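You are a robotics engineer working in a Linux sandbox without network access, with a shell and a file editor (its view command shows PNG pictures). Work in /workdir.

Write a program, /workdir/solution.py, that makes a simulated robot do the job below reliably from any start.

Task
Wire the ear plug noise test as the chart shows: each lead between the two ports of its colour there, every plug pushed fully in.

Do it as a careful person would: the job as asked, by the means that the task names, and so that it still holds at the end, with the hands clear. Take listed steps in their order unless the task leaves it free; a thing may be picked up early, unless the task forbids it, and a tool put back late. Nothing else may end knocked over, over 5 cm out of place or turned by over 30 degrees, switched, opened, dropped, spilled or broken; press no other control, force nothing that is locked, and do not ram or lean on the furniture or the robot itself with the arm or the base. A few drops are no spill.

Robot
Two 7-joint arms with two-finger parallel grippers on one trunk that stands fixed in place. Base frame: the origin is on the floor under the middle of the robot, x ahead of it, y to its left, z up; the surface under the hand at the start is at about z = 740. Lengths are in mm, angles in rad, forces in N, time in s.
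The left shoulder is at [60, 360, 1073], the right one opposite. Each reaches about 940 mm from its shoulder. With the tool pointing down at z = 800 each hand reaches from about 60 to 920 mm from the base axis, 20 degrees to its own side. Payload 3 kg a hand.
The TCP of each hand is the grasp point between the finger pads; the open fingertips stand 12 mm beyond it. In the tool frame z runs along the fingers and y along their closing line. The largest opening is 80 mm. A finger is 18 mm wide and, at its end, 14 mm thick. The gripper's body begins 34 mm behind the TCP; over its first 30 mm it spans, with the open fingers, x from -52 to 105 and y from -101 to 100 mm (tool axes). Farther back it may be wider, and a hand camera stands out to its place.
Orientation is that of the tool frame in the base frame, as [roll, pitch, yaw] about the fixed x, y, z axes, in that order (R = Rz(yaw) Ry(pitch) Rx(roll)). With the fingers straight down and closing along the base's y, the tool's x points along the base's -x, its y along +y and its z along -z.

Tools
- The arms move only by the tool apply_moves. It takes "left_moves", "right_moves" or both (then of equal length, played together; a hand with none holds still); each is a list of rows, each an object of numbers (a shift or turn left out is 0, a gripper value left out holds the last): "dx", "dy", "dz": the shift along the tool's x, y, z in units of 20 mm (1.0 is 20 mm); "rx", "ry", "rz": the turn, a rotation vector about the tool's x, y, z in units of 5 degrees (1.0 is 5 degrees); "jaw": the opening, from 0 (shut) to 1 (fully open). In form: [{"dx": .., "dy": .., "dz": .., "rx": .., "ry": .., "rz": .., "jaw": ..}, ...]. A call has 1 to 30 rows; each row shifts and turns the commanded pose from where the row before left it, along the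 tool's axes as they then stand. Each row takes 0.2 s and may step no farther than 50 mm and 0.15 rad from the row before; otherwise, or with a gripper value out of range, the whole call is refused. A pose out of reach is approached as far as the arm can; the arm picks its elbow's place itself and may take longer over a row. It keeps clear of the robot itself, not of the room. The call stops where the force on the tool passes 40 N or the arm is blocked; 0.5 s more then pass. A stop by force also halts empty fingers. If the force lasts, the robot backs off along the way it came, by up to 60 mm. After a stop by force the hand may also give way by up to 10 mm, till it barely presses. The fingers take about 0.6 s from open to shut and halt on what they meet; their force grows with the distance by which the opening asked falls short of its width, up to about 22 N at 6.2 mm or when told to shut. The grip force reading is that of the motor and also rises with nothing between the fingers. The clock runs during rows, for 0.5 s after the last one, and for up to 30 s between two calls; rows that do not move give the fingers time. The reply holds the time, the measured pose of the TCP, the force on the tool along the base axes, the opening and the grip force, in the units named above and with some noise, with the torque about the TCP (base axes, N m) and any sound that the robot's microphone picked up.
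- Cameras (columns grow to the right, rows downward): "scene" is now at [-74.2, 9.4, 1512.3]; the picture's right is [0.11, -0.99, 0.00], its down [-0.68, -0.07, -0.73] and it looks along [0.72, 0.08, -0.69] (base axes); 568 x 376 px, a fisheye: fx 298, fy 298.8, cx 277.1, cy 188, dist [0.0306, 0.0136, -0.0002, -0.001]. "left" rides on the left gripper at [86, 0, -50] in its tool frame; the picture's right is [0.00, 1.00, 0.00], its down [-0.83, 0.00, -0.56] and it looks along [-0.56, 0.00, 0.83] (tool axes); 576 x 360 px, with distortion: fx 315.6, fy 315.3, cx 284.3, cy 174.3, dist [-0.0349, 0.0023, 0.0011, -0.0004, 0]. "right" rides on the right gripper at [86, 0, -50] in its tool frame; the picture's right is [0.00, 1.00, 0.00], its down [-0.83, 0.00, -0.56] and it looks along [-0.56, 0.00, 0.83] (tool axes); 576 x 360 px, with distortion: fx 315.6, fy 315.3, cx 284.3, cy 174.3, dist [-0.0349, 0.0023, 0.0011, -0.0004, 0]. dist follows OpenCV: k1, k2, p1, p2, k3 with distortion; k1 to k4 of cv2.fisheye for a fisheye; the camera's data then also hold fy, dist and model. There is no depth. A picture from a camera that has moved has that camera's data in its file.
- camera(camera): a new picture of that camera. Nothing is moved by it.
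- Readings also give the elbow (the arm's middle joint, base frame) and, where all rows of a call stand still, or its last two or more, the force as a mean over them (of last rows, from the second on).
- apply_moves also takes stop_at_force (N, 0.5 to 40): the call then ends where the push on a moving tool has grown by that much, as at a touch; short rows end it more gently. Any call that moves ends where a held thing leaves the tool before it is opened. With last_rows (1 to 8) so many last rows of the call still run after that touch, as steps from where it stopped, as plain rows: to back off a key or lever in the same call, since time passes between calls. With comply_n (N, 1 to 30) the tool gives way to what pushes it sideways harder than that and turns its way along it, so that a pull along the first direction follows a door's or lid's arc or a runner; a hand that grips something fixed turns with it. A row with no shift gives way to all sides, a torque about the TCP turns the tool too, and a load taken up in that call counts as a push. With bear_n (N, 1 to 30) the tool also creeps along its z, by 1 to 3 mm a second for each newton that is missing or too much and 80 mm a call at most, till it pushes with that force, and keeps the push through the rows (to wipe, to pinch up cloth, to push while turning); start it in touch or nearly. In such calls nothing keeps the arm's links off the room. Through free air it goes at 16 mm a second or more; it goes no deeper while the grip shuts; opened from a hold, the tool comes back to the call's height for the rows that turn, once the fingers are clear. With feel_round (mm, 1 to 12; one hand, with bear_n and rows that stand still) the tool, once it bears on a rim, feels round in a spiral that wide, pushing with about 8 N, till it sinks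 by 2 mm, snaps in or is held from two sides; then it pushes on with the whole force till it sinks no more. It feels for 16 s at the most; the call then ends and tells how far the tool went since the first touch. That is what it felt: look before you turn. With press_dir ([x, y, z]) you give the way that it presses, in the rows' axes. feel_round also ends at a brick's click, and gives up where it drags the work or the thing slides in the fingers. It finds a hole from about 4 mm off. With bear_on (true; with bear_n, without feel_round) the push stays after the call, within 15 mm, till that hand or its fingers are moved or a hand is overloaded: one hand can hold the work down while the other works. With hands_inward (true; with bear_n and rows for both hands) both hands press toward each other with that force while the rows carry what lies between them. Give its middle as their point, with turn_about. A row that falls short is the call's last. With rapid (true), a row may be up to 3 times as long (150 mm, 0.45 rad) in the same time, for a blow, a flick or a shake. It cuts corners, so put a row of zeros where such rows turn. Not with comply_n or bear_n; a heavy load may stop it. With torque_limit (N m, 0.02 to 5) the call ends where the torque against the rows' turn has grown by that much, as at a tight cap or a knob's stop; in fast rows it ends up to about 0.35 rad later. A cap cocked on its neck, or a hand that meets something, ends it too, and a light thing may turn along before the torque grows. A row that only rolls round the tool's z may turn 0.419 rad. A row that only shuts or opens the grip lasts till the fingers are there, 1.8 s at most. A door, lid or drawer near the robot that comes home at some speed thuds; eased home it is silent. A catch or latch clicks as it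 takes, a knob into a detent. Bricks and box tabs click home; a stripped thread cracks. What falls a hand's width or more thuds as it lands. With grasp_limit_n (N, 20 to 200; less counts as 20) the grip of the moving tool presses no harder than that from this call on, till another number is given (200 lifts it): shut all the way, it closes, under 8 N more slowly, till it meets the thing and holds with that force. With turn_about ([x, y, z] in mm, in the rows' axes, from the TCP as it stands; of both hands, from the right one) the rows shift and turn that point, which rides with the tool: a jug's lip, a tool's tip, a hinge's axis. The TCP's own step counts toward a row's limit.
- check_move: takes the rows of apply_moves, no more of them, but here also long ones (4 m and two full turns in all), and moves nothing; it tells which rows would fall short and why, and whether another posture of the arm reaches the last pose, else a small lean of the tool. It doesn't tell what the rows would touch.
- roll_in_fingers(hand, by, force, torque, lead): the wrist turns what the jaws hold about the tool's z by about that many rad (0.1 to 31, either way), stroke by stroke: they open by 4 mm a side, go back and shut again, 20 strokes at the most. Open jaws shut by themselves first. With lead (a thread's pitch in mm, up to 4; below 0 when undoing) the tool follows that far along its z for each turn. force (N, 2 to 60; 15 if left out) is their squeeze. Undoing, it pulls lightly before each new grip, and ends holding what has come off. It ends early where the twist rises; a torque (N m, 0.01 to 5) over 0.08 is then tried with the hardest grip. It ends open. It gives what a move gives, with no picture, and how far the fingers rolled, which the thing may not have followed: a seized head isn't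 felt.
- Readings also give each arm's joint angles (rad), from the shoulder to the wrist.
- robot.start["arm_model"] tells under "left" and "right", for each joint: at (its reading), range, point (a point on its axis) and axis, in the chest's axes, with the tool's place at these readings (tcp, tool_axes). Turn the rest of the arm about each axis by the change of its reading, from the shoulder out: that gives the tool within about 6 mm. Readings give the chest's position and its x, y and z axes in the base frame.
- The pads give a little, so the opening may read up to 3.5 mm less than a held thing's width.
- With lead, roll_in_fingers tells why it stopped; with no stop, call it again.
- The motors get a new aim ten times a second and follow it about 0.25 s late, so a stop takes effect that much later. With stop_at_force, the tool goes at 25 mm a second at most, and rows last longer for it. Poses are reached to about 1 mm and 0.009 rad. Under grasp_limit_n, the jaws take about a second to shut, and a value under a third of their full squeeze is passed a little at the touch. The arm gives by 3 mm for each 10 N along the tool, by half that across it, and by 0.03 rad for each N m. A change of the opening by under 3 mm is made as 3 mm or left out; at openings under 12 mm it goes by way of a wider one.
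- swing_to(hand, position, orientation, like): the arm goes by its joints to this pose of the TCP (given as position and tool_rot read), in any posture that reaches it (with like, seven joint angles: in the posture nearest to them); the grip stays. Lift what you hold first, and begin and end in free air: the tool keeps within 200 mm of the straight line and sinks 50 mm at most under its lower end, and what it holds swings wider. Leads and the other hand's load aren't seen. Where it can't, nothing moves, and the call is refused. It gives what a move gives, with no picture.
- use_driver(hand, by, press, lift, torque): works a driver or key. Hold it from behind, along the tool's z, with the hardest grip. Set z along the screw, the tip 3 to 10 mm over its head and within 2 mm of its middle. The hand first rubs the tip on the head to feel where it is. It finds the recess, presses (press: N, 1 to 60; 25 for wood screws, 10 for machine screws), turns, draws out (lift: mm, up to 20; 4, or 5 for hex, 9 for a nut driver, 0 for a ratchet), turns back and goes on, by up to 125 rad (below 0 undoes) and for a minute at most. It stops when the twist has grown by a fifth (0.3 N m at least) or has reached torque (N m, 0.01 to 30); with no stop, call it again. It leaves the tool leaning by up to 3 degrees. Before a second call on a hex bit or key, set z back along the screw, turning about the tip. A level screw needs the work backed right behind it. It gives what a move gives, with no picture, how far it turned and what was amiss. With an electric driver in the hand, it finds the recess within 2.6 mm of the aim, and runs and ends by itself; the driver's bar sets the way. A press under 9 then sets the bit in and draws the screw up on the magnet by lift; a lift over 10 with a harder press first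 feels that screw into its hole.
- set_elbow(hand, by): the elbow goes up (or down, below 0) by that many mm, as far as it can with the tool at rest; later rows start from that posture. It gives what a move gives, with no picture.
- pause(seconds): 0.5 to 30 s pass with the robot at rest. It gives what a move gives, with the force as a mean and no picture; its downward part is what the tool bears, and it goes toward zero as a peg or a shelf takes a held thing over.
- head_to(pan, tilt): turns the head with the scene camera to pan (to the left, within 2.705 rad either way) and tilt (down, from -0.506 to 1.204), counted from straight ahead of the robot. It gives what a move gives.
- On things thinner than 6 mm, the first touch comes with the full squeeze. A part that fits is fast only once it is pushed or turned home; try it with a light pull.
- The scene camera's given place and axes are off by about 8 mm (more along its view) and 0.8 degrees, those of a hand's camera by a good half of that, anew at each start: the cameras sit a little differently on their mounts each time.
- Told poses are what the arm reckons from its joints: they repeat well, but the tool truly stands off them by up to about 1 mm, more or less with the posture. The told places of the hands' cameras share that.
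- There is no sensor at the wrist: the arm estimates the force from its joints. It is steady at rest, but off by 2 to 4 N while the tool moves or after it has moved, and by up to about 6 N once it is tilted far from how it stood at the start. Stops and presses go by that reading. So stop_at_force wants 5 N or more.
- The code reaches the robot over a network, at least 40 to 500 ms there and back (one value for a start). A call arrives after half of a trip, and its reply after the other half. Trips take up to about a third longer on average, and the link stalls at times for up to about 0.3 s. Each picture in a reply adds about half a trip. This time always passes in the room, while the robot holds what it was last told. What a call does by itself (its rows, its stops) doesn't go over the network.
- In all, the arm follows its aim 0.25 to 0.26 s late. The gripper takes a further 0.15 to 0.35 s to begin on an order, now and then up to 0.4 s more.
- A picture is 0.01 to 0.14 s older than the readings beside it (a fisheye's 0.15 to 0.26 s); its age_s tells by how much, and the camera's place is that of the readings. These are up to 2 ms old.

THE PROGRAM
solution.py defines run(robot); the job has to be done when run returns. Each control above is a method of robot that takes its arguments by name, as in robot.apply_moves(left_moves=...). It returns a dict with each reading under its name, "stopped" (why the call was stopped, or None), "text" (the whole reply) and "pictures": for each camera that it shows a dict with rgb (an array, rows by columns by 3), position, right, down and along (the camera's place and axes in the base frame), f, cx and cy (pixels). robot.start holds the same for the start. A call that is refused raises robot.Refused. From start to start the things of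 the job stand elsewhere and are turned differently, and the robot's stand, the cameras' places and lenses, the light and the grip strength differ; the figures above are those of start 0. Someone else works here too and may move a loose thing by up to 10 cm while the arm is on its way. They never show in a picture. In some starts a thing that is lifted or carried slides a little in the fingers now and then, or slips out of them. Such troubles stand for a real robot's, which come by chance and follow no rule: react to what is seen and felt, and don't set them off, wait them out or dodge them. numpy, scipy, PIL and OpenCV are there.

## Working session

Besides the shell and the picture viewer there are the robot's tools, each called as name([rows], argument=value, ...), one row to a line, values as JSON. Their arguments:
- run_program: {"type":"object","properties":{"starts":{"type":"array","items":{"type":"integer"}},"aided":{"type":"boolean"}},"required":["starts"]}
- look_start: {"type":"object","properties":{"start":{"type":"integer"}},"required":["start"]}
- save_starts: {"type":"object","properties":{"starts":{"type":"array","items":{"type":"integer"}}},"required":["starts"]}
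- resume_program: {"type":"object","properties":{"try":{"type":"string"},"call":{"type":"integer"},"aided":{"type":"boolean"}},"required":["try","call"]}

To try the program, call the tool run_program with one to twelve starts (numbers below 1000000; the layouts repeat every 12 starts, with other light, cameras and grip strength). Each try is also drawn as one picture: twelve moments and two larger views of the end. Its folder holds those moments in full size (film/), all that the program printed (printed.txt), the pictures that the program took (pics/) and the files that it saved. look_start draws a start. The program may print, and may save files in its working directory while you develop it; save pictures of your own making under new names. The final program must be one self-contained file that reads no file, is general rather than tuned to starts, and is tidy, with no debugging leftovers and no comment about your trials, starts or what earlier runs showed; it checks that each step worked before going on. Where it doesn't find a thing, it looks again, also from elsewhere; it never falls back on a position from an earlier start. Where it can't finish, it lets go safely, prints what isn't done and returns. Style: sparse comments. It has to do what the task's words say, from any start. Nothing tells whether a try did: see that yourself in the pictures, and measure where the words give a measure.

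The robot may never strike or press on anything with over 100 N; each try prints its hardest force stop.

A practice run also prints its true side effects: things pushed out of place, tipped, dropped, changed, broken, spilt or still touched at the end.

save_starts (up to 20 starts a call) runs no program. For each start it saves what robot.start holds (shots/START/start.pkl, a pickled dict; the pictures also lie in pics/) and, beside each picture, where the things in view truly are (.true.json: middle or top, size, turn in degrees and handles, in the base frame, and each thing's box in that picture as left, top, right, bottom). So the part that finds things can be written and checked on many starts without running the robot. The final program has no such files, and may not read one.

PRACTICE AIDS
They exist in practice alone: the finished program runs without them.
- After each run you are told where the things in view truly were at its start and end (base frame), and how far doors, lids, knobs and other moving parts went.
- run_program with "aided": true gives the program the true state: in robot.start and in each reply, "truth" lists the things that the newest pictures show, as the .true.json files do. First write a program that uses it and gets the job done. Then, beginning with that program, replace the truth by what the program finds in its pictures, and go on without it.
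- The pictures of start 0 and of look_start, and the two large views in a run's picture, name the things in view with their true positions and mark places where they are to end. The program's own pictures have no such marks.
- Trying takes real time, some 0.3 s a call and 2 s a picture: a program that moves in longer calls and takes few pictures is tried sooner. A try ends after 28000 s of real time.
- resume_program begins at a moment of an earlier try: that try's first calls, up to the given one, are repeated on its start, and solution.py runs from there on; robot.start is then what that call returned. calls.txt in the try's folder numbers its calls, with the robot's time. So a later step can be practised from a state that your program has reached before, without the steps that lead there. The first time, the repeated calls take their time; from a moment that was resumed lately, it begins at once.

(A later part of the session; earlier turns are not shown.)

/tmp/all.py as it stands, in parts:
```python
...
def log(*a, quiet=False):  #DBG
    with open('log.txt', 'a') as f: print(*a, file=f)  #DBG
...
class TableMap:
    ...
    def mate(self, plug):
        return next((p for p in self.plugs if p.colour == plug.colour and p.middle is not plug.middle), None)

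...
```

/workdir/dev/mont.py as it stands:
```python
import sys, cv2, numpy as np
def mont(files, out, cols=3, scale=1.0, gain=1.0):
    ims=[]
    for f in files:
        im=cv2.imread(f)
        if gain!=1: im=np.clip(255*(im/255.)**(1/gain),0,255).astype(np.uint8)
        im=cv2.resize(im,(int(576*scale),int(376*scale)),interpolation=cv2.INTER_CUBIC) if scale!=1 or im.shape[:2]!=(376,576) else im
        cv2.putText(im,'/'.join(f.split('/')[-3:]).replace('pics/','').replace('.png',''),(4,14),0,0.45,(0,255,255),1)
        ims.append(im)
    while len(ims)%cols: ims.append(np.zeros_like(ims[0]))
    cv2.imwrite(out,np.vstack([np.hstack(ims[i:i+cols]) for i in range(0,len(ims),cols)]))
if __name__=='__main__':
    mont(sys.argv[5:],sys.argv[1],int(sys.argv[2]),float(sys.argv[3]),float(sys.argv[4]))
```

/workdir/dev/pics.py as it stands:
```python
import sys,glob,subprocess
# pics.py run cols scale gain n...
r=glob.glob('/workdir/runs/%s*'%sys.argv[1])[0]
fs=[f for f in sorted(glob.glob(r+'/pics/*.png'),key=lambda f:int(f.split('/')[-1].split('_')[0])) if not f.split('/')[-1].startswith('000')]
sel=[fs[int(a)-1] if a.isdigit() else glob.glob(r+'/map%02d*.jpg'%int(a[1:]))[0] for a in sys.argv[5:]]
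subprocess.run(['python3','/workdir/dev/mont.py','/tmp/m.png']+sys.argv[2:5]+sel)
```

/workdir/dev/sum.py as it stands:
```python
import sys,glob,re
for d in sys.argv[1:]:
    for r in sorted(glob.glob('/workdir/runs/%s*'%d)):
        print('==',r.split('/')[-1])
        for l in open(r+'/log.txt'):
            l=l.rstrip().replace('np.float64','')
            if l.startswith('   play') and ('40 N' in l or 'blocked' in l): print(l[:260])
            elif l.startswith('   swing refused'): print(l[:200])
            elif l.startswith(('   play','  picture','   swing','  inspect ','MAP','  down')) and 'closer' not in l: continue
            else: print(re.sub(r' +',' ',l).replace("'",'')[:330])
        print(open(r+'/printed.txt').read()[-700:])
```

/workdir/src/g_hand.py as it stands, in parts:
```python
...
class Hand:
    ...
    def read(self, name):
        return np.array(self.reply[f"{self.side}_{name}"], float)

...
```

View /tmp/m.png

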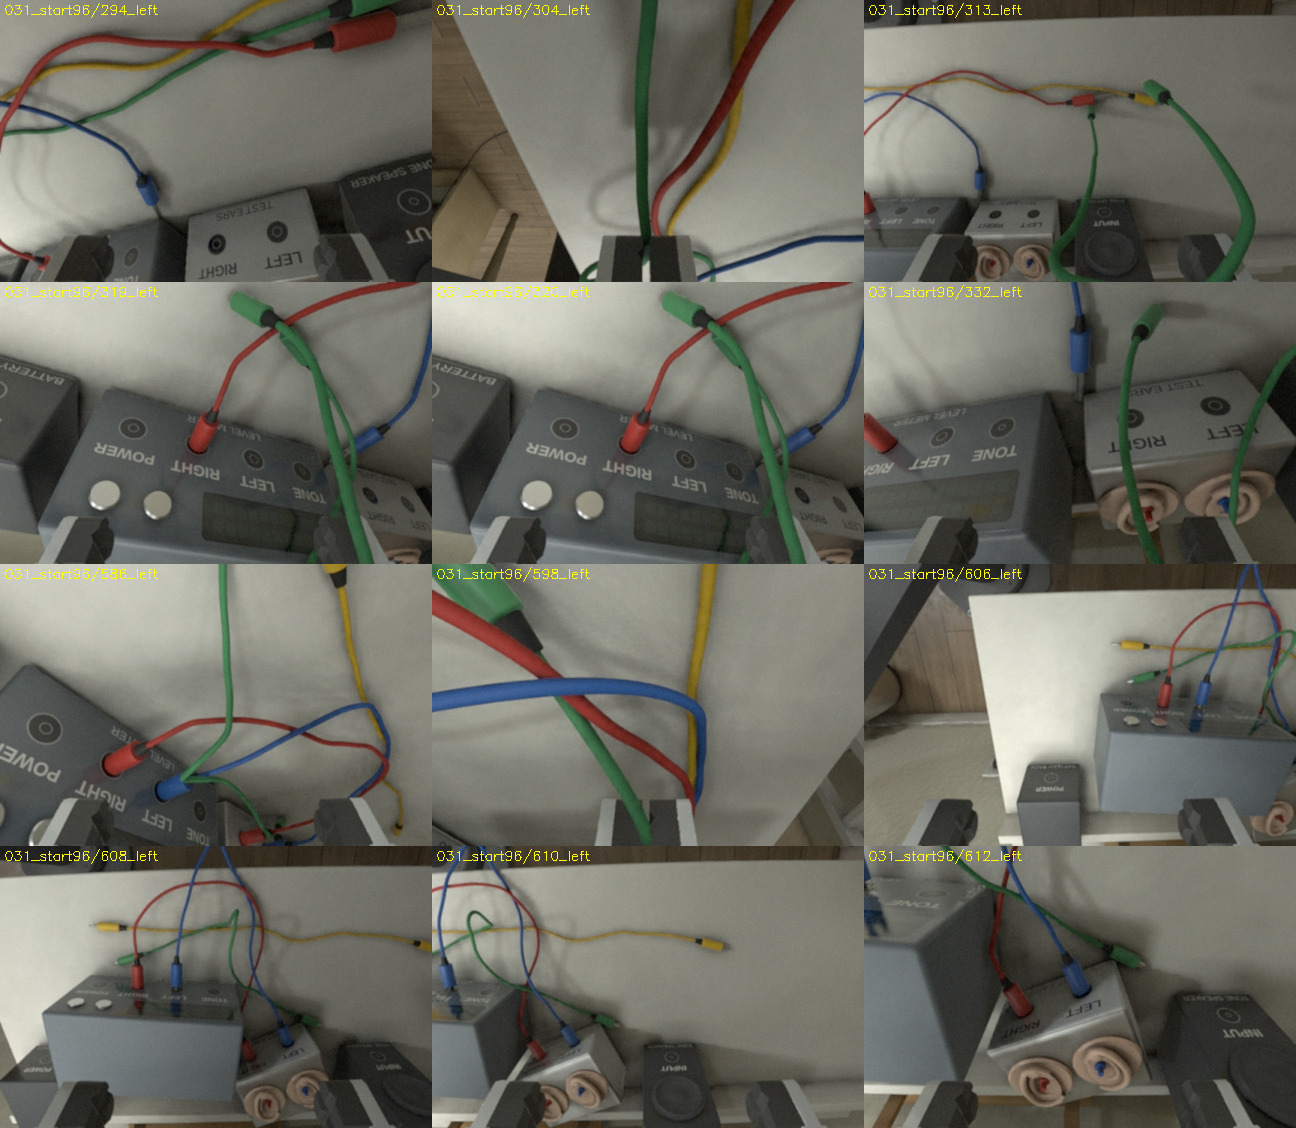

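```bash
cd /workdir; for s in 97 102; do python3 dev/sum.py 031_start$s | grep -v "ring off\|push back\|shut in\|inspect closer\|^ push \[\|^sockets\|^row\|^ test\|^ level\|^ battery\|^ speaker" | cut -c1-230; grep -n "MAP\|  lay\|  grip\|SETBACK\|pushed\|  picture" runs/031_start$s/log.txt | sed -n 22,175p | awk '{printf "%s | ", $0} END {print ""}' | sed 's/  */ /g; s/picture/p/g; s/ left//g; s/clock [0-9.]*//g; s/[0-9]*: p/p/g; s/MAP map//g; s/ at ([^)]*)//g;s/ slid[^|]*//g' | cut -c1-1800; done
```

```text
== 031_start97
   play 21 {'stop_at_force': np.int64(21)} [733.6 208.1 789. ] F [1.3 0.1 1.1] op 22.5 q [-0.5  1.   0.9  1.9  0.8 -0.1 -1.8]  stopped in row 18 (left hand): the force on the tool passed its limit at 40 N (the readings are from af
limits (array([-328., 30.]), array([489., 238.]))
options [(r, 323, 62, 37, 1, 0), (r, -136, 69, -129, 1, 0), (y, 350, 171, 61, 2, 0), (y, -90, 37, -124, 2, 0), (g, 254, 222, 72, 0, 0), (g, -191, 156, -138, 0, 0), (b, -261, 120, -142, 0, 0), (b, 188, 31, 23, 0, 0)]
 lay blue at (3, 118, -22)
 pinch 131.0 51.0 deg -36 tilt 16 open 57 over 36 fwd True cost 6.5
options [(r, 322, 61, 39, 0, 0), (r, -136, 67, -137, 0, 0), (y, 349, 171, 61, 1, 0), (y, -90, 37, -125, 1, 0), (g, -168, 253, -166, 0, 0), (g, 249, 230, 73, 0, 0)]
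 lay red at (227, 92, 3)
 pinch 274.0 67.0 deg -12 tilt 16 open 39 over 24 fwd True cost 2.9
options [(r, -124, 60, -79, 0, 0), (r, 225, 98, 4, 0, 0), (y, 349, 171, 61, 1, 0), (y, -91, 37, -125, 1, 0)]
 grip red -118.0 70.0 -79 skew 0 tilt 31 behind 27 -> level meter RIGHT back 0
 held [ 2.5 -0.4 -0.2] 0.69
 poke 0 0 depth 8.6 side 0.1 up 0.2
 pushed level meter RIGHT snap slid -0.2 short 0.0 F [-1.7 1.1 1.1]
   swing refused it found no way there; nothing moved
SETBACK the hand did not get to where it was sent
options [(r, 225, 98, 4, 0, 0), (y, 350, 170, 61, 1, 0), (y, -89, 37, -124, 1, 0)]
 grip red 217.0 105.0 3 skew 0 tilt 31 behind 27 -> test ears RIGHT back 0
 held [ 0.2 -0.4 -0.7] 0.77
 held [ 0.2 -0.9 -0.2] 0.78
 poke 0 0 depth 8.2 side 0.2 up 0.3
 pushed test ears RIGHT snap slid 1.1 short 0.0 F [-1.4 3.3 -2.3]
options [(y, 349, 170, 60, 0, 0), (y, -90, 37, -125, 0, 0)]
 lay yellow at (-37, 92, -92)
 pinch -31.0 53.0 deg -74 tilt 24 open 39 over 36 fwd True cost 3.3
options [(y, 349, 166, 85, 0, 0), (y, -46, 99, -94, 0, 0)]
 grip yellow -37.0 107.0 -94 skew 0 tilt 31 behind 27 -> level meter TONE back 0
 held [-1.9 -0.8 0.2] 0.58
 poke 0 0 depth 6.2 side -0.1 up 0.0
 pushed level meter TONE snap slid 1.8 short 0.0 F [-1.1 3.1 -1.2]
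options [(y, 369, 171, 64, 0, 0)]
 grip yellow 359.0 166.0 63 skew 0 tilt 31 behind 27 -> speaker INPUT back 0
 held [-4.1 -1.2 0.2] 0.66
 held [-4.3 -1.2 0.4] 0.65
 poke 0 0 depth 3.4 side 0.0 up -0.1
 again depth 7.9 False F [-4.9 -1.8 2.7]
 pushed speaker INPUT snap slid -1.0 short 0.4 F [-2.5 -0. 0.7]
options []
options []
options []
Setback: the hand did not get to where it was sent
Not done: no plug is seated in test ears LEFT, level meter LEFT, level meter POWER, battery pack POWER

p 22 | p 23 | 167:01_survey  | p 24 | 171:02_close  | 179: lay blue | p 25 | p 26 | p 27 | p 28 | 196:03_survey  | p 29 | 200:04_close  | 210: lay red | p 30 | p 31 | p 32 | p 33 | 227:05_survey  | p 34 | 232:06_close  | 242: grip red -118.0 70.0 -79 skew 0 tilt 31 behind 27 -> level meter RIGHT back 0 | p 35 | pushed level meter RIGHT snap| p 36 | 287:SETBACK the hand did not get to where it was sent | p 37 | p 38 | p 39 | p 40 | 299:07_survey  | p 41 | 304:08_close  | 314: grip red 217.0 105.0 3 skew 0 tilt 31 behind 27 -> test ears RIGHT back 0 | p 42 | p 43 | pushed test ears RIGHT snap| p 44 | p 45 | p 46 | p 47 | 367:09_survey  | p 48 | 371:10_close  | 381: lay yellow | p 49 | p 50 | p 51 | p 52 | 400:11_survey  | p 53 | 404:12_close  | 412: grip yellow -37.0 107.0 -94 skew 0 tilt 31 behind 27 -> level meter TONE back 0 | p 54 | pushed level meter TONE snap| p 55 | p 56 | p 57 | p 58 | 450:13_survey  | p 59 | 454:14_close  | 462: grip yellow 359.0 166.0 63 skew 0 tilt 31 behind 27 -> speaker INPUT back 0 | p 60 | p 61 | pushed speaker INPUT snap| p 62 | p 63 | p 64 | p 65 | 502:15_survey  | p 66 | p 67 | p 68 | p 69 | p 70 | p 71 | p 72 | 526:16_survey  | p 73 | p 74 | p 75 | 539:17_survey  | 
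== 031_start102
limits (array([-329., 35.]), array([451., 238.]))
options [(r, -235, 104, -136, 1, 0), (r, 224, 97, 42, 1, 0), (y, 311, 181, 46, 1, 0), (y, -145, 133, -134, 1, 0), (g, -63, 63, -146, 0, 0), (g, -236, 135, -130, 0, 0), (b, -251, 36, -133, 1, 0), (b, 209, 57, 48, 1, 0)]
 lay blue at (-203, 188, -142)
 pinch -154.0 42.0 deg -62 tilt 24 open 80 over 72 fwd True cost 7.2
options [(r, 224, 97, 41, 2, 0), (r, -235, 104, -136, 2, 0), (y, 311, 181, 47, 2, 0), (y, -145, 132, -132, 2, 0), (g, -230, 136, -110, 1, 0), (g, -65, 37, -116, 1, 0), (b, -167, 243, 177, 0, 0), (b, 216, 49, 54, 0, 0)]
 lay blue at (172, 59, -18)
 pinch 137.0 43.0 deg -27 tilt 24 open 80 over 56 fwd True cost 4.5
   play 1 {} [803.1 222.8 755.1] F [-0.2  1.2 -2.6] op 47.5 q [ 0.1  1.   0.1  1.6  0.2  0.2 -0.5]  stopped in row 1 (left hand): the force on the tool passed its limit at 40 N (the readings are from after the stop); the commanded
options [(r, -235, 104, -137, 2, 0), (r, 225, 99, 37, 2, 0), (y, 311, 181, 47, 2, 0), (y, -145, 132, -132, 2, 0), (g, -232, 141, -111, 0, 0), (g, -63, 32, -111, 0, 0), (b, 125, 102, -68, 0, 0), (b, 81, 267, -115, 0, 0)]
 lay blue at (67, 131, 38) regrip
 pinch 123.0 96.0 deg -70 tilt 0 open 22 over -32 fwd True cost 3.1
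 regrip: off [0.1 1.2 0.7]
 grip blue 55.0 132.0 38 skew 108 tilt 31 behind 27 -> test ears LEFT back 0
 held [-16.6 0.7 -0.4] 0.65
 trouble with plug in hand: the blue plug has slipped in the fingers
SETBACK the blue plug has slipped in the fingers
options [(r, 228, 98, 39, 1, 0), (r, -231, 104, -137, 1, 0), (y, 309, 181, 46, 1, 0), (y, -146, 132, -131, 1, 0), (g, -232, 141, -109, 0, 0), (g, -62, 18, -95, 0, 0)]
 lay red at (-108, 90, -82) regrip
 pinch -224.0 104.0 deg -138 tilt 0 open 22 over -17 fwd True cost 0.1
 regrip: off [-0.4 0.2 0.5]
 grip red -101.0 100.0 -82 skew 56 tilt 31 behind 27 -> level meter RIGHT back 0
 held [11.7 -0.3 1.5] 0.83
 poke 0 0 depth 8.0 side 0.1 up 0.8
 rock
 pushed level meter RIGHT snap slid 1.9 short 0.0 F [-1.8 2.3 -4.3]
options [(r, 239, 96, 41, 1, 0), (y, 310, 181, 46, 2, 0), (y, -146, 132, -131, 2, 0), (g, -231, 139, -106, 0, 0), (g, -63, 20, -93, 0, 0)]
 grip red 234.0 97.0 27 skew -15 tilt 31 behind 21 -> test ears RIGHT back 0
 held [-1.1 0.2 -0.6] 0.75
 held [-0.7 0.4 -0.3] 0.75
 poke 0 0 depth 7.8 side 0.3 up -0.4
 pushed test ears RIGHT snap slid -1.0 short 0.0 F [-2.1 -0.3 -2.4]
options [(y, 310, 181, 46, 1, 0), (y, -146, 132, -129, 1, 0), (g, -231, 139, -104, 0, 0), (g, -63, 21, -90, 0, 0)]
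 lay green at (-44, 48, -61)
 pinch -30.0 53.0 deg -65 tilt 24 open 25 over 20 fwd True cost 1.8
options [(y, 309, 181, 46, 1, 0), (y, -147, 132, -126, 1, 0), (g, -233, 139, -90, 0, 0), (g, -40, 51, -67, 0, 0)]
 lay yellow at (17, 80, -57)
 pinch -144.0 133.0 deg -140 tilt 0 open 24 over -20 fwd True cost 1.8
options [(y, 378, 188, 61, 1, 0), (y, 22, 72, -37, 1, 0), (g, -231, 140, -98, 1, 0), (g, 1, 66, -78, 1, 0)]
 lay green at (206, 128, 36)
 pinch 41.0 200.0 deg -16 tilt 8 open 15 over 124 fwd True cost 6.5
options [(y, 384, 188, 51, 1, 0), (y, 28, 96, -34, 1, 0), (g, -242, 204, -160, 0, 0), (g, 197, 114, 28, 0, 0)]
 grip green -233.0 199.0 -161 skew 0 tilt 31 behind 27 -> level meter POWER back 0
 held [-2.1 0.6 0.2] 0.71
 held [-1. 0.4 0.9] 0.71
 poke 0 0 depth 2.5 side 0.5 up -0.3
 again depth 4.7 False F [-1.1 -0.4 -2.2]
 pushed level meter POWER snap slid -0.4 short 0.0 F [-4.4 1.6 -3.6]
options [(y, 384, 188, 51, 1, 0), (y, 27, 96, -34, 1, 0), (g, 189, 111, 6, 0, 0)]
 grip green 180.0 118.0 6 skew 0 tilt 31 behind 27 -> battery pack POWER back 0
 held [-0.8 0.2 -1.6] 0.65
 held [-1. 0.6 -1.9] 0.65
 poke 0 0 depth 1.0 side -0.2 up 0.4
 again depth 1.0 True F [-0.6 0.6 -3.3]
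 poke 0 -2.5 depth 1.3 side 0.9 up -0.2
 again depth 4.4 False F [-8.8 0.3 -5.5]
 rock
 rock
 rock
 pushed battery pack POWER slid -1.4 short 0.0 F [-0.9 -2. -5.9]
 new grip 1.4
 pushed battery pack POWER snap slid 4.7 short 0.0 F [-2.5 -1.2 -1.8]
options [(y, 384, 188, 50, 0, 0), (y, 28, 96, -34, 0, 0)]
 grip yellow 25.0 108.0 -33 skew 0 tilt 31 behind 27 -> level meter TONE back 0
 held [-3.2 0.5 -0.6] 0.68
 held [-3.4 0.2 0.2] 0.68
 poke 0 0 depth 4.4 side 0.2 up -1.2
 again depth 8.4 False F [-10.2 2.1 -3.3]
 pushed level meter TONE snap slid -0.2 short 0.0 F [-3.7 0.9 -4. ]
options [(y, 370, 189, 44, 0, 0)]
 grip yellow 357.0 190.0 45 skew 0 tilt 31 behind 27 -> speaker INPUT back 0
 held [-2.2 -0.4 -0.9] 0.64
 poke 0 0 depth 6.2 side -0.2 up -0.7
 pushed speaker INPUT snap slid -0.1 short 0.0 F [ 1.1 -0.6 -3.1]
options []
options []
options []
Setback: the blue plug has slipped in the fingers
Not done: no plug is seated in test ears LEFT, level meter LEFT

p 22 | p 23 | 123:01_survey  | p 24 | 132:02_close  | 139: lay blue | p 25 | p 26 | p 27 | p 28 | 156:03_survey  | p 29 | 160:04_close  | 168: lay blue | p 30 | p 31 | p 32 | p 33 | 186:05_survey  | p 34 | 190:06_close  | 204: lay blue regrip | p 35 | p 36 | 215: grip blue 55.0 132.0 38 skew 108 tilt 31 behind 27 -> test ears LEFT back 0 | p 37 | p 38 | 225:SETBACK the blue plug has slipped in the fingers | p 39 | p 40 | p 41 | p 42 | 237:07_survey  | p 43 | 242:08_close  | 252: lay red regrip | p 44 | p 45 | 263: grip red -101.0 100.0 -82 skew 56 tilt 31 behind 27 -> level meter RIGHT back 0 | p 46 | pushed level meter RIGHT snap| p 47 | p 48 | p 49 | p 50 | 317:09_survey  | p 51 | 322:10_close  | 332: grip red 234.0 97.0 27 skew -15 tilt 31 behind 21 -> test ears RIGHT back 0 | p 52 | p 53 | pushed test ears RIGHT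 snap| p 54 | p 55 | p 56 | p 57 | 382:11_survey  | p 58 | 386:12_close  | 394: lay green | p 59 | p 60 | p 61 | p 62 | 413:13_survey  | p 63 | 417:14_close  | 424: lay yellow | p 64 | p 65 | p 66 | p 67 | 442:15_survey  | p 68 | 446:16_close  | 456: lay green | p 69 | p 70 | p 71 | p 72 | 475:17_survey  | p 73 | 479:18_close  | 487: grip green -233.0 199.0 -161 skew 0 tilt 31 behind 27 -> level meter POWER back 0 | p 74 | p 75 | pushed level meter POWER snap| p 76 | p 77 | p 78 | p 79 | 529:19_survey  | p 80 | 533:20_close  | 540: grip green 180.0 118.0 6 skew 0 tilt 31 behind 27 -> battery pack POWER back 0 | p 81 | p 82 | pushed battery pack POWER| p 83 | pushed battery pack POWER snap| p 84 | p 85 | p 86 | p 87 | 633:21_survey  | p 88 | 637:22_close  | 644: grip yellow 25.0 108.0 -33 skew 0 tilt 31 behind 27 -> level meter TONE back 0 | p 89 | p 90 | pushed level meter TONE snap| p 91 | p 92 | p 93 | p 94 | 683:23_survey  | p 95 | 687:24_close  | 699: gri
```

```bash
cd /workdir; python3 dev/pics.py 031_start97 2 0.9 1.3 m1 m2 24 25 m3 26 27 m5; cp /tmp/m.png /tmp/a.png; python3 dev/pics.py 031_start102 2 0.9 1.3 m1 25 m3 30 m5 35 37 38 39 m7
```

```text
(no output)
```

View /tmp/a.png

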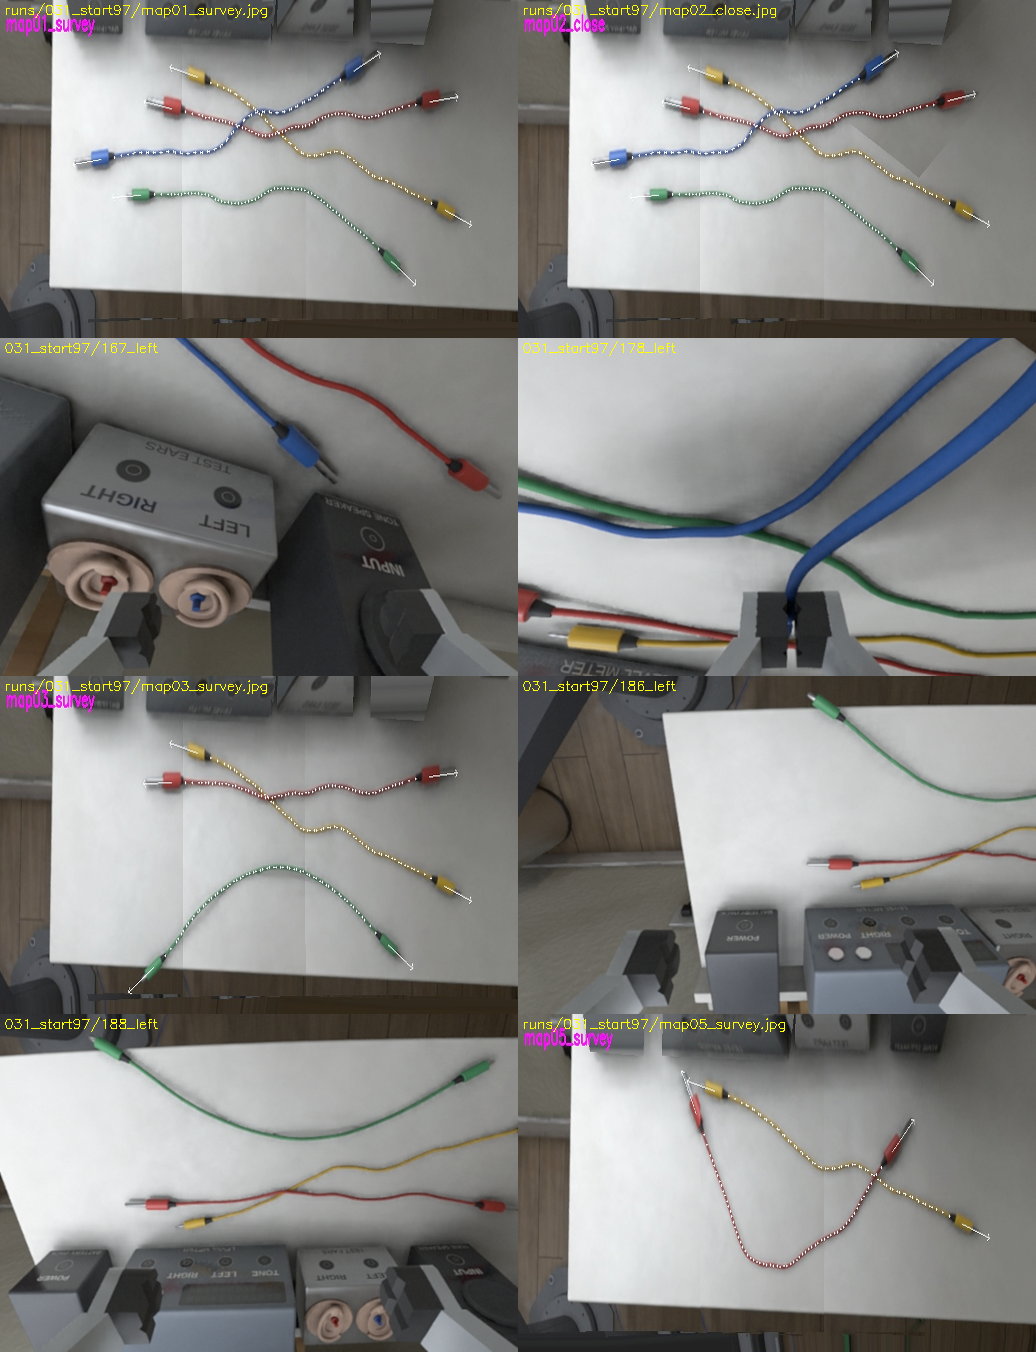

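View /tmp/m.png

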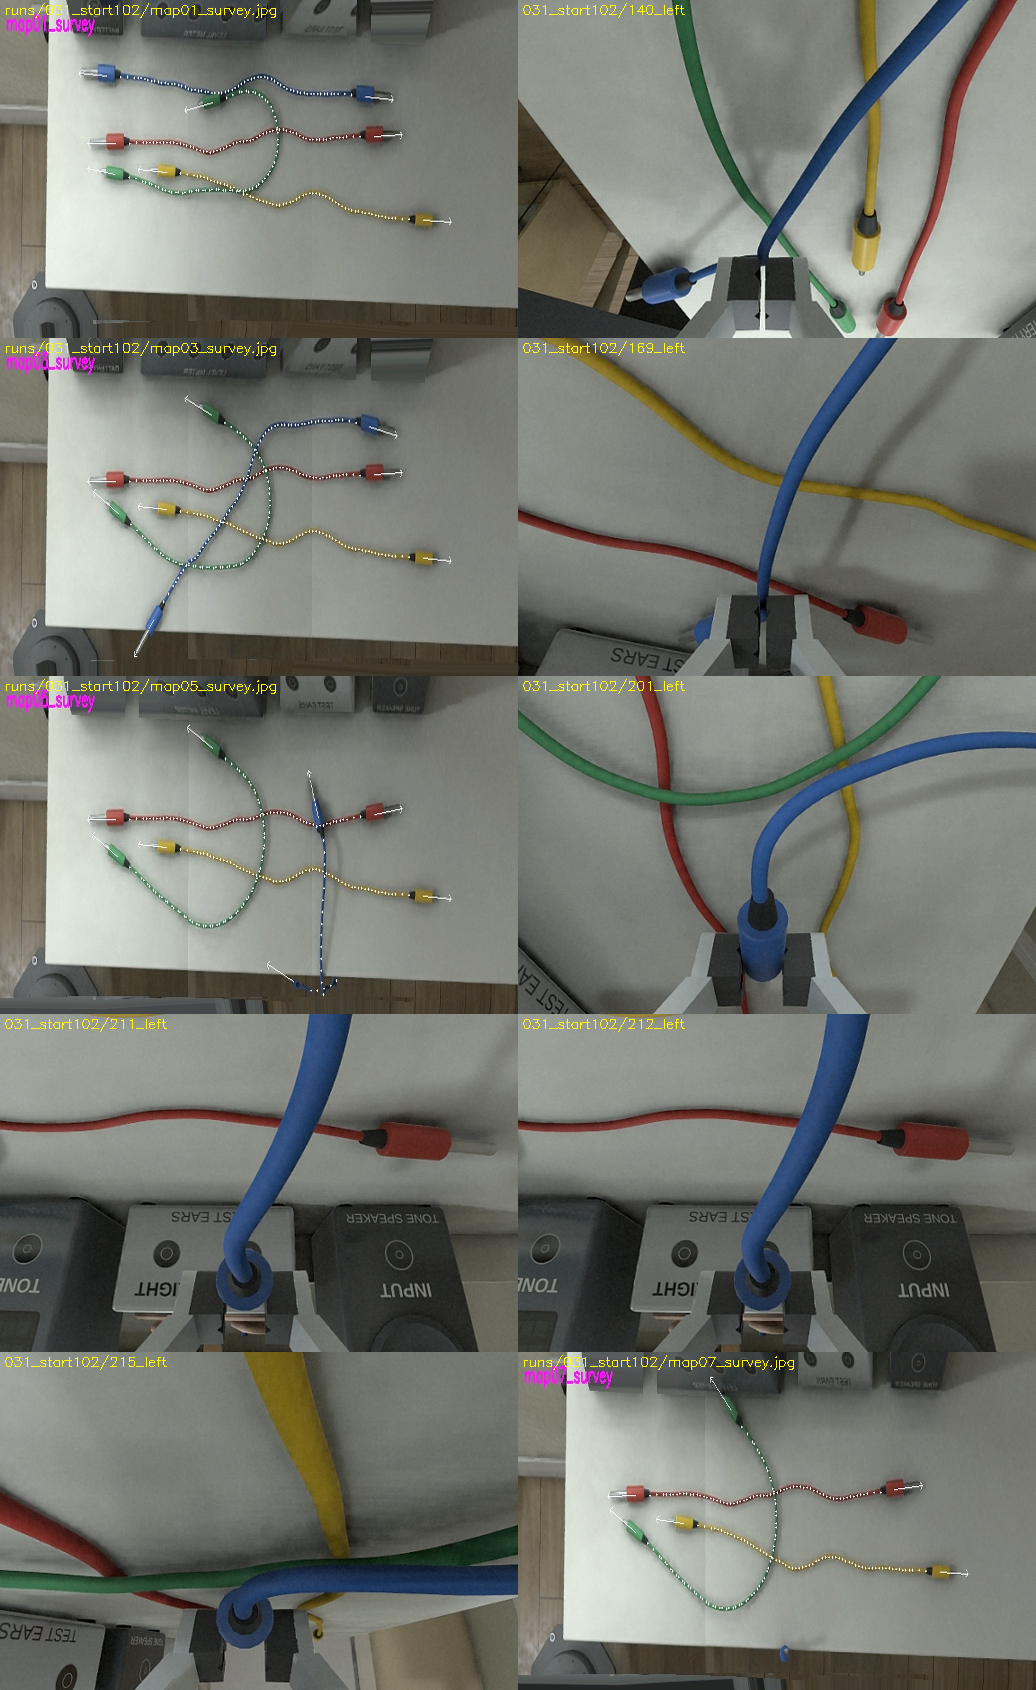

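```bash
cd /workdir; cat > dev/lays2.py <<'E'
import glob,re,sys,numpy as np,ast
rows=[]
for r in sorted(glob.glob('/workdir/runs/0[23]*')):
    n=int(r.split('/')[-1][:3])
    if n<int(sys.argv[1]) or n==30: continue
    try: L=[l.strip().replace('np.float64','') for l in open(r+'/log.txt') if l.startswith(('options','  lay','  pinch','limits','SETBACK','  grip','  pushed'))]
    except: continue
    lim=None
    for i,l in enumerate(L):
        if l.startswith('limits'): lim=[float(x) for x in re.findall(r'-?\d+\.?\d*',l)]
        if l.startswith('lay'):
            c=l.split()[1][0]; lay=np.array(ast.literal_eval(re.search(r'\(.*?\)',l)[0]),float)
            o=next((m for m in L[i::-1] if m.startswith('options')),None); a=next((m for m in L[i:] if m.startswith('options')),None)
            if not o or not a: continue
            B=[np.array(p[1:4],float) for p in ast.literal_eval(o[8:]) if p[0]==c]; Af=[np.array(p[1:4],float) for p in ast.literal_eval(a[8:]) if p[0]==c]
            if len(B)!=2: continue
            pn=L[i+1].split(); pp=np.array(pn[1:3],float); over=int(pn[10]); fwd=pn[12]
            B.sort(key=lambda p:np.linalg.norm(p[:2]-pp)); me,mate=B
            rg='regrip' in l
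            am=min(Af,key=lambda p:np.linalg.norm(p[:2]-mate[:2])) if Af else None
            al=min(Af,key=lambda p:np.linalg.norm(p[:2]-lay[:2])) if len(Af)==2 else None
            span=np.linalg.norm(lay[:2]-mate[:2])
            rows.append((span,'%s %s me %4d %3d mate %4d %3d lay %4d %3d %4d span %3d over %3d %s %s | mate d %s | laid d %s'%(r.split('/')[-1].replace('start',''),c,*me[:2],*mate[:2],*lay,span,over,fwd[0],'RG' if rg else '  ','GONE' if am is None else '%4d %4d'%tuple(am[:2]-mate[:2]),'-' if al is None else '%4d %4d'%tuple(al[:2]-lay[:2]))))
for s,l in sorted(rows): print(l)
E
python3 dev/lays2.py 27
```

```text
031_102 b me  125 102 mate   81 267 lay   67 131   38 span 136 over -32 T RG | mate d GONE | laid d -
031_103 b me -225  28 mate   16  92 lay -128  60  -34 span 147 over  20 T    | mate d   -2    0 | laid d   -2    2
031_102 g me  -63  21 mate -231 139 lay  -44  48  -61 span 207 over  20 T    | mate d   -2    0 | laid d    4    3
029_85 y me   37 137 mate  262 153 lay   27  76  -46 span 247 over -26 T RG | mate d  -53   -1 | laid d   -6    5
031_107 r me  313  73 mate -145 110 lay  100  60  -40 span 250 over  20 T    | mate d   36  -26 | laid d   -8    5
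029_95 r me  314  73 mate -144 107 lay  105  60  -36 span 253 over  28 T    | mate d   30  -31 | laid d    1    2
029_85 b me  187  30 mate -260 120 lay    4 118  -22 span 264 over  36 T    | mate d   -9  -11 | laid d  -29    6
031_97 b me  188  31 mate -261 120 lay    3 118  -22 span 264 over  36 T    | mate d GONE | laid d -
029_72 g me -101 153 mate   37  86 lay -225 130  -78 span 265 over -32 T RG | mate d    3  -17 | laid d    9   32
027_81 b me  101  32 mate -251  65 lay   25  57  -25 span 276 over -14 T RG | mate d   -2    1 | laid d   75  -18
031_92 r me  314  43 mate  -17 148 lay  263 114  -24 span 282 over  40 T    | mate d   -2   -3 | laid d   25   14
031_92 r me  -19 145 mate  288 128 lay    5 117  -69 span 283 over -20 T RG | mate d  -31   12 | laid d -
031_105 b me -250  90 mate    8  60 lay -275  82  -92 span 283 over  92 T    | mate d    5   -4 | laid d   -1    1
029_91 r me -194  91 mate  265 106 lay  -19  67  -72 span 286 over  52 T    | mate d  -74  -21 | laid d  -13    7
031_105 b me   13  56 mate -276  83 lay    9 118  -14 span 287 over -29 T RG | mate d   45   11 | laid d -
031_88 b me -258  37 mate  201  55 lay  -87  78  -88 span 288 over  68 T    | mate d  -54   21 | laid d   44    2
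029_90 y me -146 132 mate  310 182 lay   41  72  -50 span 290 over -20 T    | mate d    8    6 | laid d    4  -18
029_90 g me  -59  38 mate -229 137 lay   61 102  -22 span 292 over  36 T    | mate d  105   11 | laid d  159    7
027_76 b me -259  38 mate  200  55 lay  -93  78  -89 span 293 over  68 T    | mate d  -54   27 | laid d   36   -1
029_88 b me -256  41 mate  203  55 lay  -91  78  -89 span 294 over  68 T    | mate d  -55   23 | laid d   49    1
027_80 r me  310  22 mate  -27 146 lay  267 116  -17 span 295 over  52 T    | mate d    0   -5 | laid d   24   20
031_107 b me  171  31 mate -285  90 lay   10  66  -20 span 295 over  36 T    | mate d   34    5 | laid d  -27   -1
029_95 b me  172  32 mate -284  91 lay   13  66  -19 span 298 over  36 T    | mate d    6  -14 | laid d  -20   -5
031_103 b me  173  68 mate -286  78 lay   14  88    5 span 300 over 116 F    | mate d   61  -50 | laid d    2    4
027_81 b me -250  85 mate    5  53 lay -294  95 -104 span 301 over 128 T    | mate d   96  -21 | laid d   43  -30
031_105 b me  183  51 mate -276  71 lay   28  58  -17 span 304 over  32 T    | mate d   26   19 | laid d  -20    2
027_81 b me  183  51 mate -276  71 lay   30  59  -15 span 306 over  40 T    | mate d   26   14 | laid d  -25   -6
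031_98 b me  188  62 mate -267  96 lay   38  61  -21 span 307 over  28 T    | mate d   18   14 | laid d  -17   -8
027_74 b me  189  60 mate -265  97 lay   40  61  -21 span 307 over  28 T    | mate d   23    4 | laid d  150  -15
029_86 b me  189  61 mate -266  98 lay   40  61  -21 span 308 over  28 T    | mate d   23   11 | laid d  -21  -10
031_102 y me -147 132 mate  309 181 lay   17  80  -57 span 308 over -20 T    | mate d   69    7 | laid d    5   -8
029_92 y me -181 187 mate  276 208 lay    3  60  -50 span 310 over  28 T    | mate d  -14   -3 | laid d    6   -1
027_80 y me -181 182 mate  277 205 lay   -4  68  -52 span 312 over  24 T    | mate d   13   -2 | laid d    1   -3
031_96 b me  181  52 mate -278  74 lay   37  84  -10 span 315 over  36 T    | mate d   23    2 | laid d   -6  -15
029_72 b me  179  50 mate -279  71 lay   36  88   -8 span 315 over  36 T    | mate d   28   -4 | laid d  -14  -11
027_80 r me  -27 141 mate  291 136 lay  -18  65  -65 span 317 over -20 T RG | mate d  -25    3 | laid d -
031_96 r me -138 106 mate  234 134 lay  -78  77  -68 span 317 over -20 T RG | mate d    0    1 | laid d -
029_72 r me -150  96 mate  233 131 lay  -80  77  -69 span 317 over -20 T RG | mate d    7    0 | laid d -
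031_92 y me -182 182 mate  275 206 lay  -10  65  -59 span 317 over  52 T    | mate d    5  -10 | laid d    0   -1
029_90 r me -235 104 mate  223 113 lay  -96  94  -75 span 319 over  20 T    | mate d  -13   -1 | laid d   -2   -1
031_96 b me   60  35 mate -285  64 lay   35  74  -12 span 320 over -14 T    | mate d  -34  -15 | laid d   -2   -1
029_92 r me  317  41 mate  -23 151 lay  292  64  -20 span 326 over  56 T    | mate d    1   -3 | laid d   21   15
027_74 r me -135  83 mate  323 109 lay   -1  61  -72 span 327 over  20 T    | mate d   15  -26 | laid d  -10    5
029_87 b me  186  62 mate -273  50 lay   53  93   -1 span 328 over  36 T    | mate d   22    8 | laid d  -17  -10
029_92 r me -137  39 mate  319  84 lay  -13 115  -95 span 333 over  52 T    | mate d   -2  -43 | laid d  -10   36
031_87 b me  186  63 mate -273  50 lay   58  93    0 span 333 over  36 T    | mate d   28   11 | laid d  -22  -11
031_92 r me -138  38 mate  319  81 lay  -14 115  -94 span 334 over  48 T    | mate d   -5  -38 | laid d   -3   33
031_102 r me -231 104 mate  228  98 lay -108  90  -82 span 336 over -17 T RG | mate d   11   -2 | laid d -
029_90 b me  276 135 mate -134 201 lay  177  72  -32 span 336 over -29 T RG | mate d    1    0 | laid d -
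027_80 r me -136  38 mate  321  79 lay  -14 115  -95 span 336 over  48 T    | mate d  -11  -57 | laid d  -13   31
031_103 y me -239 193 mate  218 180 lay -119 174  -81 span 337 over -20 T RG | mate d   24   -6 | laid d -
031_106 y me -122 188 mate  329 110 lay   -8 119  -85 span 337 over -20 T RG | mate d   19   -8 | laid d -
029_85 y me  -93  34 mate  345 169 lay   11  97  -85 span 341 over  92 T    | mate d  -83  -16 | laid d   26   40
027_83 y me -126 186 mate  331 160 lay  -13 134  -81 span 344 over -14 T RG | mate d   21  -10 | laid d -
027_79 b me -290  74 mate  170  77 lay -140 231 -112 span 346 over -29 F    | mate d  -95  138 | laid d  203   50
031_106 b me  143 102 mate -264 165 lay   76  77  -20 span 351 over -14 T RG | mate d   51   10 | laid d -
027_83 b me -253 137 mate  144 229 lay -205 186  -80 span 351 over -35 T RG | mate d    8   17 | laid d -
031_96 r me  341  47 mate -118  39 lay  230  93    6 span 352 over  32 F    | mate d  -57  -27 | laid d   16   15
031_92 b me -236  88 mate  223 116 lay -129  99  -85 span 352 over -26 T RG | mate d   30  -15 | laid d -
029_72 r me  340  46 mate -119  38 lay  230  98    7 span 354 over  36 F    | mate d  -58  -28 | laid d   12    1
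027_82 r me  179 125 mate -275  92 lay   87 108    0 span 362 over -20 T RG | mate d  -12   -2 | laid d -
029_94 r me  183 109 mate -275  91 lay   88 108    0 span 363 over -29 T RG | mate d  -11  -11 | laid d -
031_97 r me  322  61 mate -136  67 lay  227  92    3 span 363 over  24 T    | mate d   12   -7 | laid d   -2    6
031_106 b me  161  93 mate -214 151 lay  146  91    4 span 364 over 128 T    | mate d  -50   14 | laid d   -3   11
029_91 b me -288  76 mate  170  77 lay -186 162 -104 span 366 over -32 F    | mate d   22   -8 | laid d  -36   18
027_77 b me  205  72 mate -233 146 lay  126  70  -11 span 366 over  28 F    | mate d    8   -7 | laid d   50    0
029_93 r me -331  73 mate  110 123 lay -258 115  -91 span 368 over -23 T RG | mate d    5    0 | laid d  -24  -10
027_78 g me  -55  35 mate -208 143 lay  161 128    6 span 369 over  76 T    | mate d  266   46 | laid d -103   61
031_106 b me  209  86 mate -207 165 lay  151  72   -7 span 369 over  72 T    | mate d   -7  -14 | laid d   10   21
031_106 r me  179 109 mate -278  91 lay   92 104    2 span 370 over -20 T RG | mate d   -8   -5 | laid d -
029_89 b me  203  74 mate -228 155 lay  133  70  -12 span 370 over  28 F    | mate d   17   -8 | laid d   57    6
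029_93 r me  115 123 mate -282 105 lay   89 100   -1 span 371 over  16 F    | mate d  -65   10 | laid d   -1  -11
029_87 r me -181 132 mate  279 151 lay  -91 123  -88 span 371 over -20 T RG | mate d   -7   -2 | laid d -
031_101 b me  194  76 mate -229 151 lay  137  74  -11 span 374 over  20 F    | mate d    9  -10 | laid d   39    4
027_81 r me  168  97 mate -290 110 lay   84 104    0 span 374 over -26 T RG | mate d    5  -15 | laid d -
027_73 y me  -84  23 mate  351 171 lay   -9  69  -84 span 374 over  56 T    | mate d   10  -15 | laid d    5    3
031_105 r me  170  98 mate -287 105 lay   90 104    2 span 377 over -32 T RG | mate d    3  -19 | laid d -
029_91 b me  192  69 mate -222 180 lay  139  59  -12 span 380 over  44 T    | mate d    0    1 | laid d  -17  -11
029_90 y me  -17 110 mate  133 202 lay -242 135  -86 span 380 over -20 T RG | mate d   -3   24 | laid d   22   17
027_83 b me -287  70 mate  127 237 lay -238 120  -83 span 383 over  48 T    | mate d   17   -8 | laid d  -15   17
031_102 b me  216  49 mate -167 243 lay  172  59  -18 span 385 over  56 T    | mate d  248   24 | laid d  -47   43
029_93 r me  168  97 mate -291 109 lay   96 102    7 span 387 over  36 T    | mate d  -40  -36 | laid d   14   21
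027_75 b me  170  63 mate -191 212 lay  174  71  -13 span 391 over  32 F    | mate d  -14   33 | laid d    6   -3
031_96 r me -175  12 mate  246 108 lay -146 112 -105 span 392 over  52 T    | mate d  -12   25 | laid d   17  -14
031_97 y me  -90  37 mate  349 170 lay  -37  92  -92 span 393 over  36 T    | mate d    0   -4 | laid d   -9    7
029_95 g me -286 166 mate  173 142 lay -220 170 -105 span 393 over -20 T RG | mate d   20   -1 | laid d -
027_80 g me -161 146 mate  295 156 lay  -97 215 -110 span 396 over -29 T RG | mate d   13   -2 | laid d  -23    1
027_75 b me -274  49 mate  184  64 lay -187 205 -123 span 396 over -35 F    | mate d  -14   -1 | laid d   -4    7
029_93 b me  172  48 mate -234 160 lay  159  96   15 span 398 over 168 T    | mate d  -16    6 | laid d  -44  -47
029_85 r me  311  30 mate -107 203 lay  275  83   -6 span 400 over  28 T    | mate d    8  -18 | laid d   10    0
027_73 r me -133  70 mate  323  61 lay  -52 202 -125 span 400 over  28 T    | mate d   17  -34 | laid d    9    0
029_72 r me -177  10 mate  242  99 lay -165 108 -110 span 407 over  44 T    | mate d   -9   31 | laid d   21  -18
027_82 y me -121 190 mate  331 110 lay  -66 226 -125 span 413 over -20 T RG | mate d   19   -6 | laid d -
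031_96 g me   39  63 mate  150  25 lay -260 119 -130 span 420 over -26 F    | mate d    0   -5 | laid d   34   56
029_93 b me -277  70 mate  183  50 lay -226 159 -129 span 423 over -29 F    | mate d  -11   -2 | laid d   -8    1
027_73 b me  188  30 mate -260 120 lay  158 212   39 span 428 over  36 T    | mate d  -28  -25 | laid d  -12   23
029_90 b me -251  36 mate  208  56 lay -204 184 -140 span 431 over  68 T    | mate d   -4   -1 | laid d   22   29
027_78 b me -250  37 mate  209  57 lay -203 188 -141 span 432 over  68 T    | mate d   -3   -4 | laid d   21   27
031_102 b me -251  36 mate  209  57 lay -203 188 -142 span 432 over  72 T    | mate d    7   -8 | laid d   36   55
027_83 b me  171  32 mate -285  91 lay  132 209   47 span 433 over  36 T    | mate d   -2  -21 | laid d   -5   28
027_82 g me  186 174 mate -272 208 lay  162 197   29 span 434 over -20 T    | mate d  -21    2 | laid d    2    1
027_83 r me  312  73 mate -145 125 lay  282 204   41 span 434 over  20 T    | mate d  -24  -18 | laid d   -3    3
027_74 g me  177 170 mate -281 210 lay  154 201   30 span 435 over -20 T    | mate d  -22   -2 | laid d    0    1
029_93 g me -171 134 mate  287 166 lay -148 157 -123 span 435 over -20 T RG | mate d  -85   12 | laid d -
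031_98 g me  175 172 mate -283 210 lay  152 201   30 span 435 over -20 T    | mate d  -24   -2 | laid d   -3    2
027_82 b me  216  90 mate -204 160 lay  228 215   40 span 435 over  20 F    | mate d    6  -16 | laid d    5    3
029_85 r me -137  67 mate  322  60 lay  -93 194 -144 span 436 over  44 F    | mate d  -12  -31 | laid d  -18   -3
029_86 g me  175 171 mate -282 211 lay  154 201   31 span 436 over -20 T    | mate d  -21    0 | laid d    1    0
029_94 g me  185 174 mate -273 207 lay  163 197   31 span 436 over -20 T    | mate d  -22    1 | laid d    0    1
029_86 y me -183 182 mate  273 156 lay -164 166 -129 span 437 over -20 T RG | mate d   14   -4 | laid d -
031_102 g me    1  66 mate -231 140 lay  206 128   36 span 437 over 124 T    | mate d  -11   64 | laid d   -9  -14
031_96 g me  245 149 mate -214 155 lay  220 209   44 span 437 over 112 F    | mate d   47    8 | laid d -340 -149
029_72 g me  243 147 mate -216 153 lay  219 209   46 span 438 over 116 F    | mate d  114    0 | laid d -137  -87
027_78 r me  207 151 mate -239 105 lay  199 131   40 span 438 over -20 T RG | mate d  -26   -6 | laid d -
031_106 b me -245  34 mate  212  80 lay -223 138 -140 span 438 over  72 T    | mate d   -3    6 | laid d   16   27
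029_94 b me -243  33 mate  214  79 lay -221 138 -139 span 438 over  68 T    | mate d  -23  -21 | laid d   10   21
029_90 y me  -99 107 mate  198 199 lay -240 165 -130 span 439 over 124 T    | mate d  -65    3 | laid d  223  -55
027_82 b me -243  35 mate  214  80 lay -222 142 -144 span 440 over  68 T    | mate d    2   10 | laid d   18   18
031_87 g me -270 155 mate  188 169 lay -252 119 -130 span 442 over -20 T RG | mate d   -5    7 | laid d -
031_106 g me  184 174 mate -273 207 lay  173 196   42 span 446 over -20 T    | mate d  -13   -1 | laid d   -2    0
029_90 b me  204  55 mate -182 213 lay  264 138   34 span 452 over  40 F    | mate d   48  -12 | laid d   12   -3
027_78 b me  206  53 mate -182 215 lay  271 138   34 span 459 over  36 F    | mate d   28  -21 | laid d    9   -1
031_96 g me -113  97 mate -226 176 lay  244 139   39 span 471 over 248 T    | mate d  103  -34 | laid d  -90  -97
029_89 b me -222  60 mate  237  65 lay -234 138 -145 span 476 over  48 T    | mate d  -34    9 | laid d    6   17
027_77 b me -223  60 mate  236  62 lay -235 138 -145 span 477 over  48 T    | mate d  -31   10 | laid d    2    8
031_101 b me -223  59 mate  236  65 lay -236 138 -145 span 477 over  56 T    | mate d  -42   11 | laid d    7   13
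027_78 b me -154 194 mate  280 137 lay -197 202 -144 span 481 over -20 T RG | mate d  -32  -10 | laid d -
031_98 r me -137  83 mate  321 112 lay -166 128 -138 span 487 over  24 F    | mate d  -50  -17 | laid d   -7   12
029_86 r me -135  84 mate  323 111 lay -164 137 -139 span 487 over  24 F    | mate d  -46  -16 | laid d   -5   11
029_94 y me -121 189 mate  332 109 lay -197 157 -142 span 531 over -20 T RG | mate d  -59   24 | laid d -
```

```bash
cd /workdir; cat > /tmp/f.py <<'E'
import glob,re,subprocess
sel=[]
for run,pat in (('031_start97','lay blue at (3,'),('029_start72','lay green at (219'),('029_start90','lay green at (61'),('029_start90','lay yellow at (-240'),('027_start74','lay blue at (40'),('027_start79','lay blue at (-140'),('027_start78','lay green at (161'),('031_start96','lay green at (220')):
    r='/workdir/runs/'+run; L=open(r+'/log.txt').read().splitlines()
    fs=[f for f in sorted(glob.glob(r+'/pics/*.png'),key=lambda f:int(f.split('/')[-1].split('_')[0])) if not f.split('/')[-1].startswith('000')]
    i=next(i for i,l in enumerate(L) if pat in l)
    ns=[int(l.split()[1]) for l in L[i:] if l.startswith('  picture')][:2]
    print(run,L[i],L[i+1],ns); sel+=[fs[n-1] for n in ns]
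subprocess.run(['python3','/workdir/dev/mont.py','/tmp/m.png','4','0.7','1.3']+sel)
E
python3 /tmp/f.py
```

```text
031_start97   lay blue at (3, 118, -22)    pinch 131.0 51.0 deg -36 tilt 16 open 57 over 36 fwd True cost 6.5 [25, 26]
029_start72   lay green at (219, 209, 46)    pinch 103.0 148.0 deg 288 tilt 8 open 57 over 116 fwd False cost 8.4 [75, 76]
029_start90   lay green at (61, 102, -22)    pinch -11.0 78.0 deg -92 tilt 8 open 15 over 36 fwd True cost 3.7 [78, 79]
029_start90   lay yellow at (-240, 165, -130)    pinch -18.0 158.0 deg -54 tilt 8 open 39 over 124 fwd True cost 4.2 [119, 120]
027_start74   lay blue at (40, 61, -21)    pinch 137.0 64.0 deg -22 tilt 8 open 57 over 28 fwd True cost 4.9 [37, 38]
027_start79   lay blue at (-140, 231, -112)    pinch -292.0 75.0 deg 14 tilt 24 open 36 over -29 fwd False cost 5.0 [31, 32]
027_start78   lay green at (161, 128, 6)    pinch 19.0 126.0 deg -77 tilt 8 open 15 over 76 fwd True cost 5.1 [71, 72]
031_start96   lay green at (220, 209, 44)    pinch 108.0 148.0 deg 290 tilt 8 open 57 over 112 fwd False cost 8.0 [50, 51]
```

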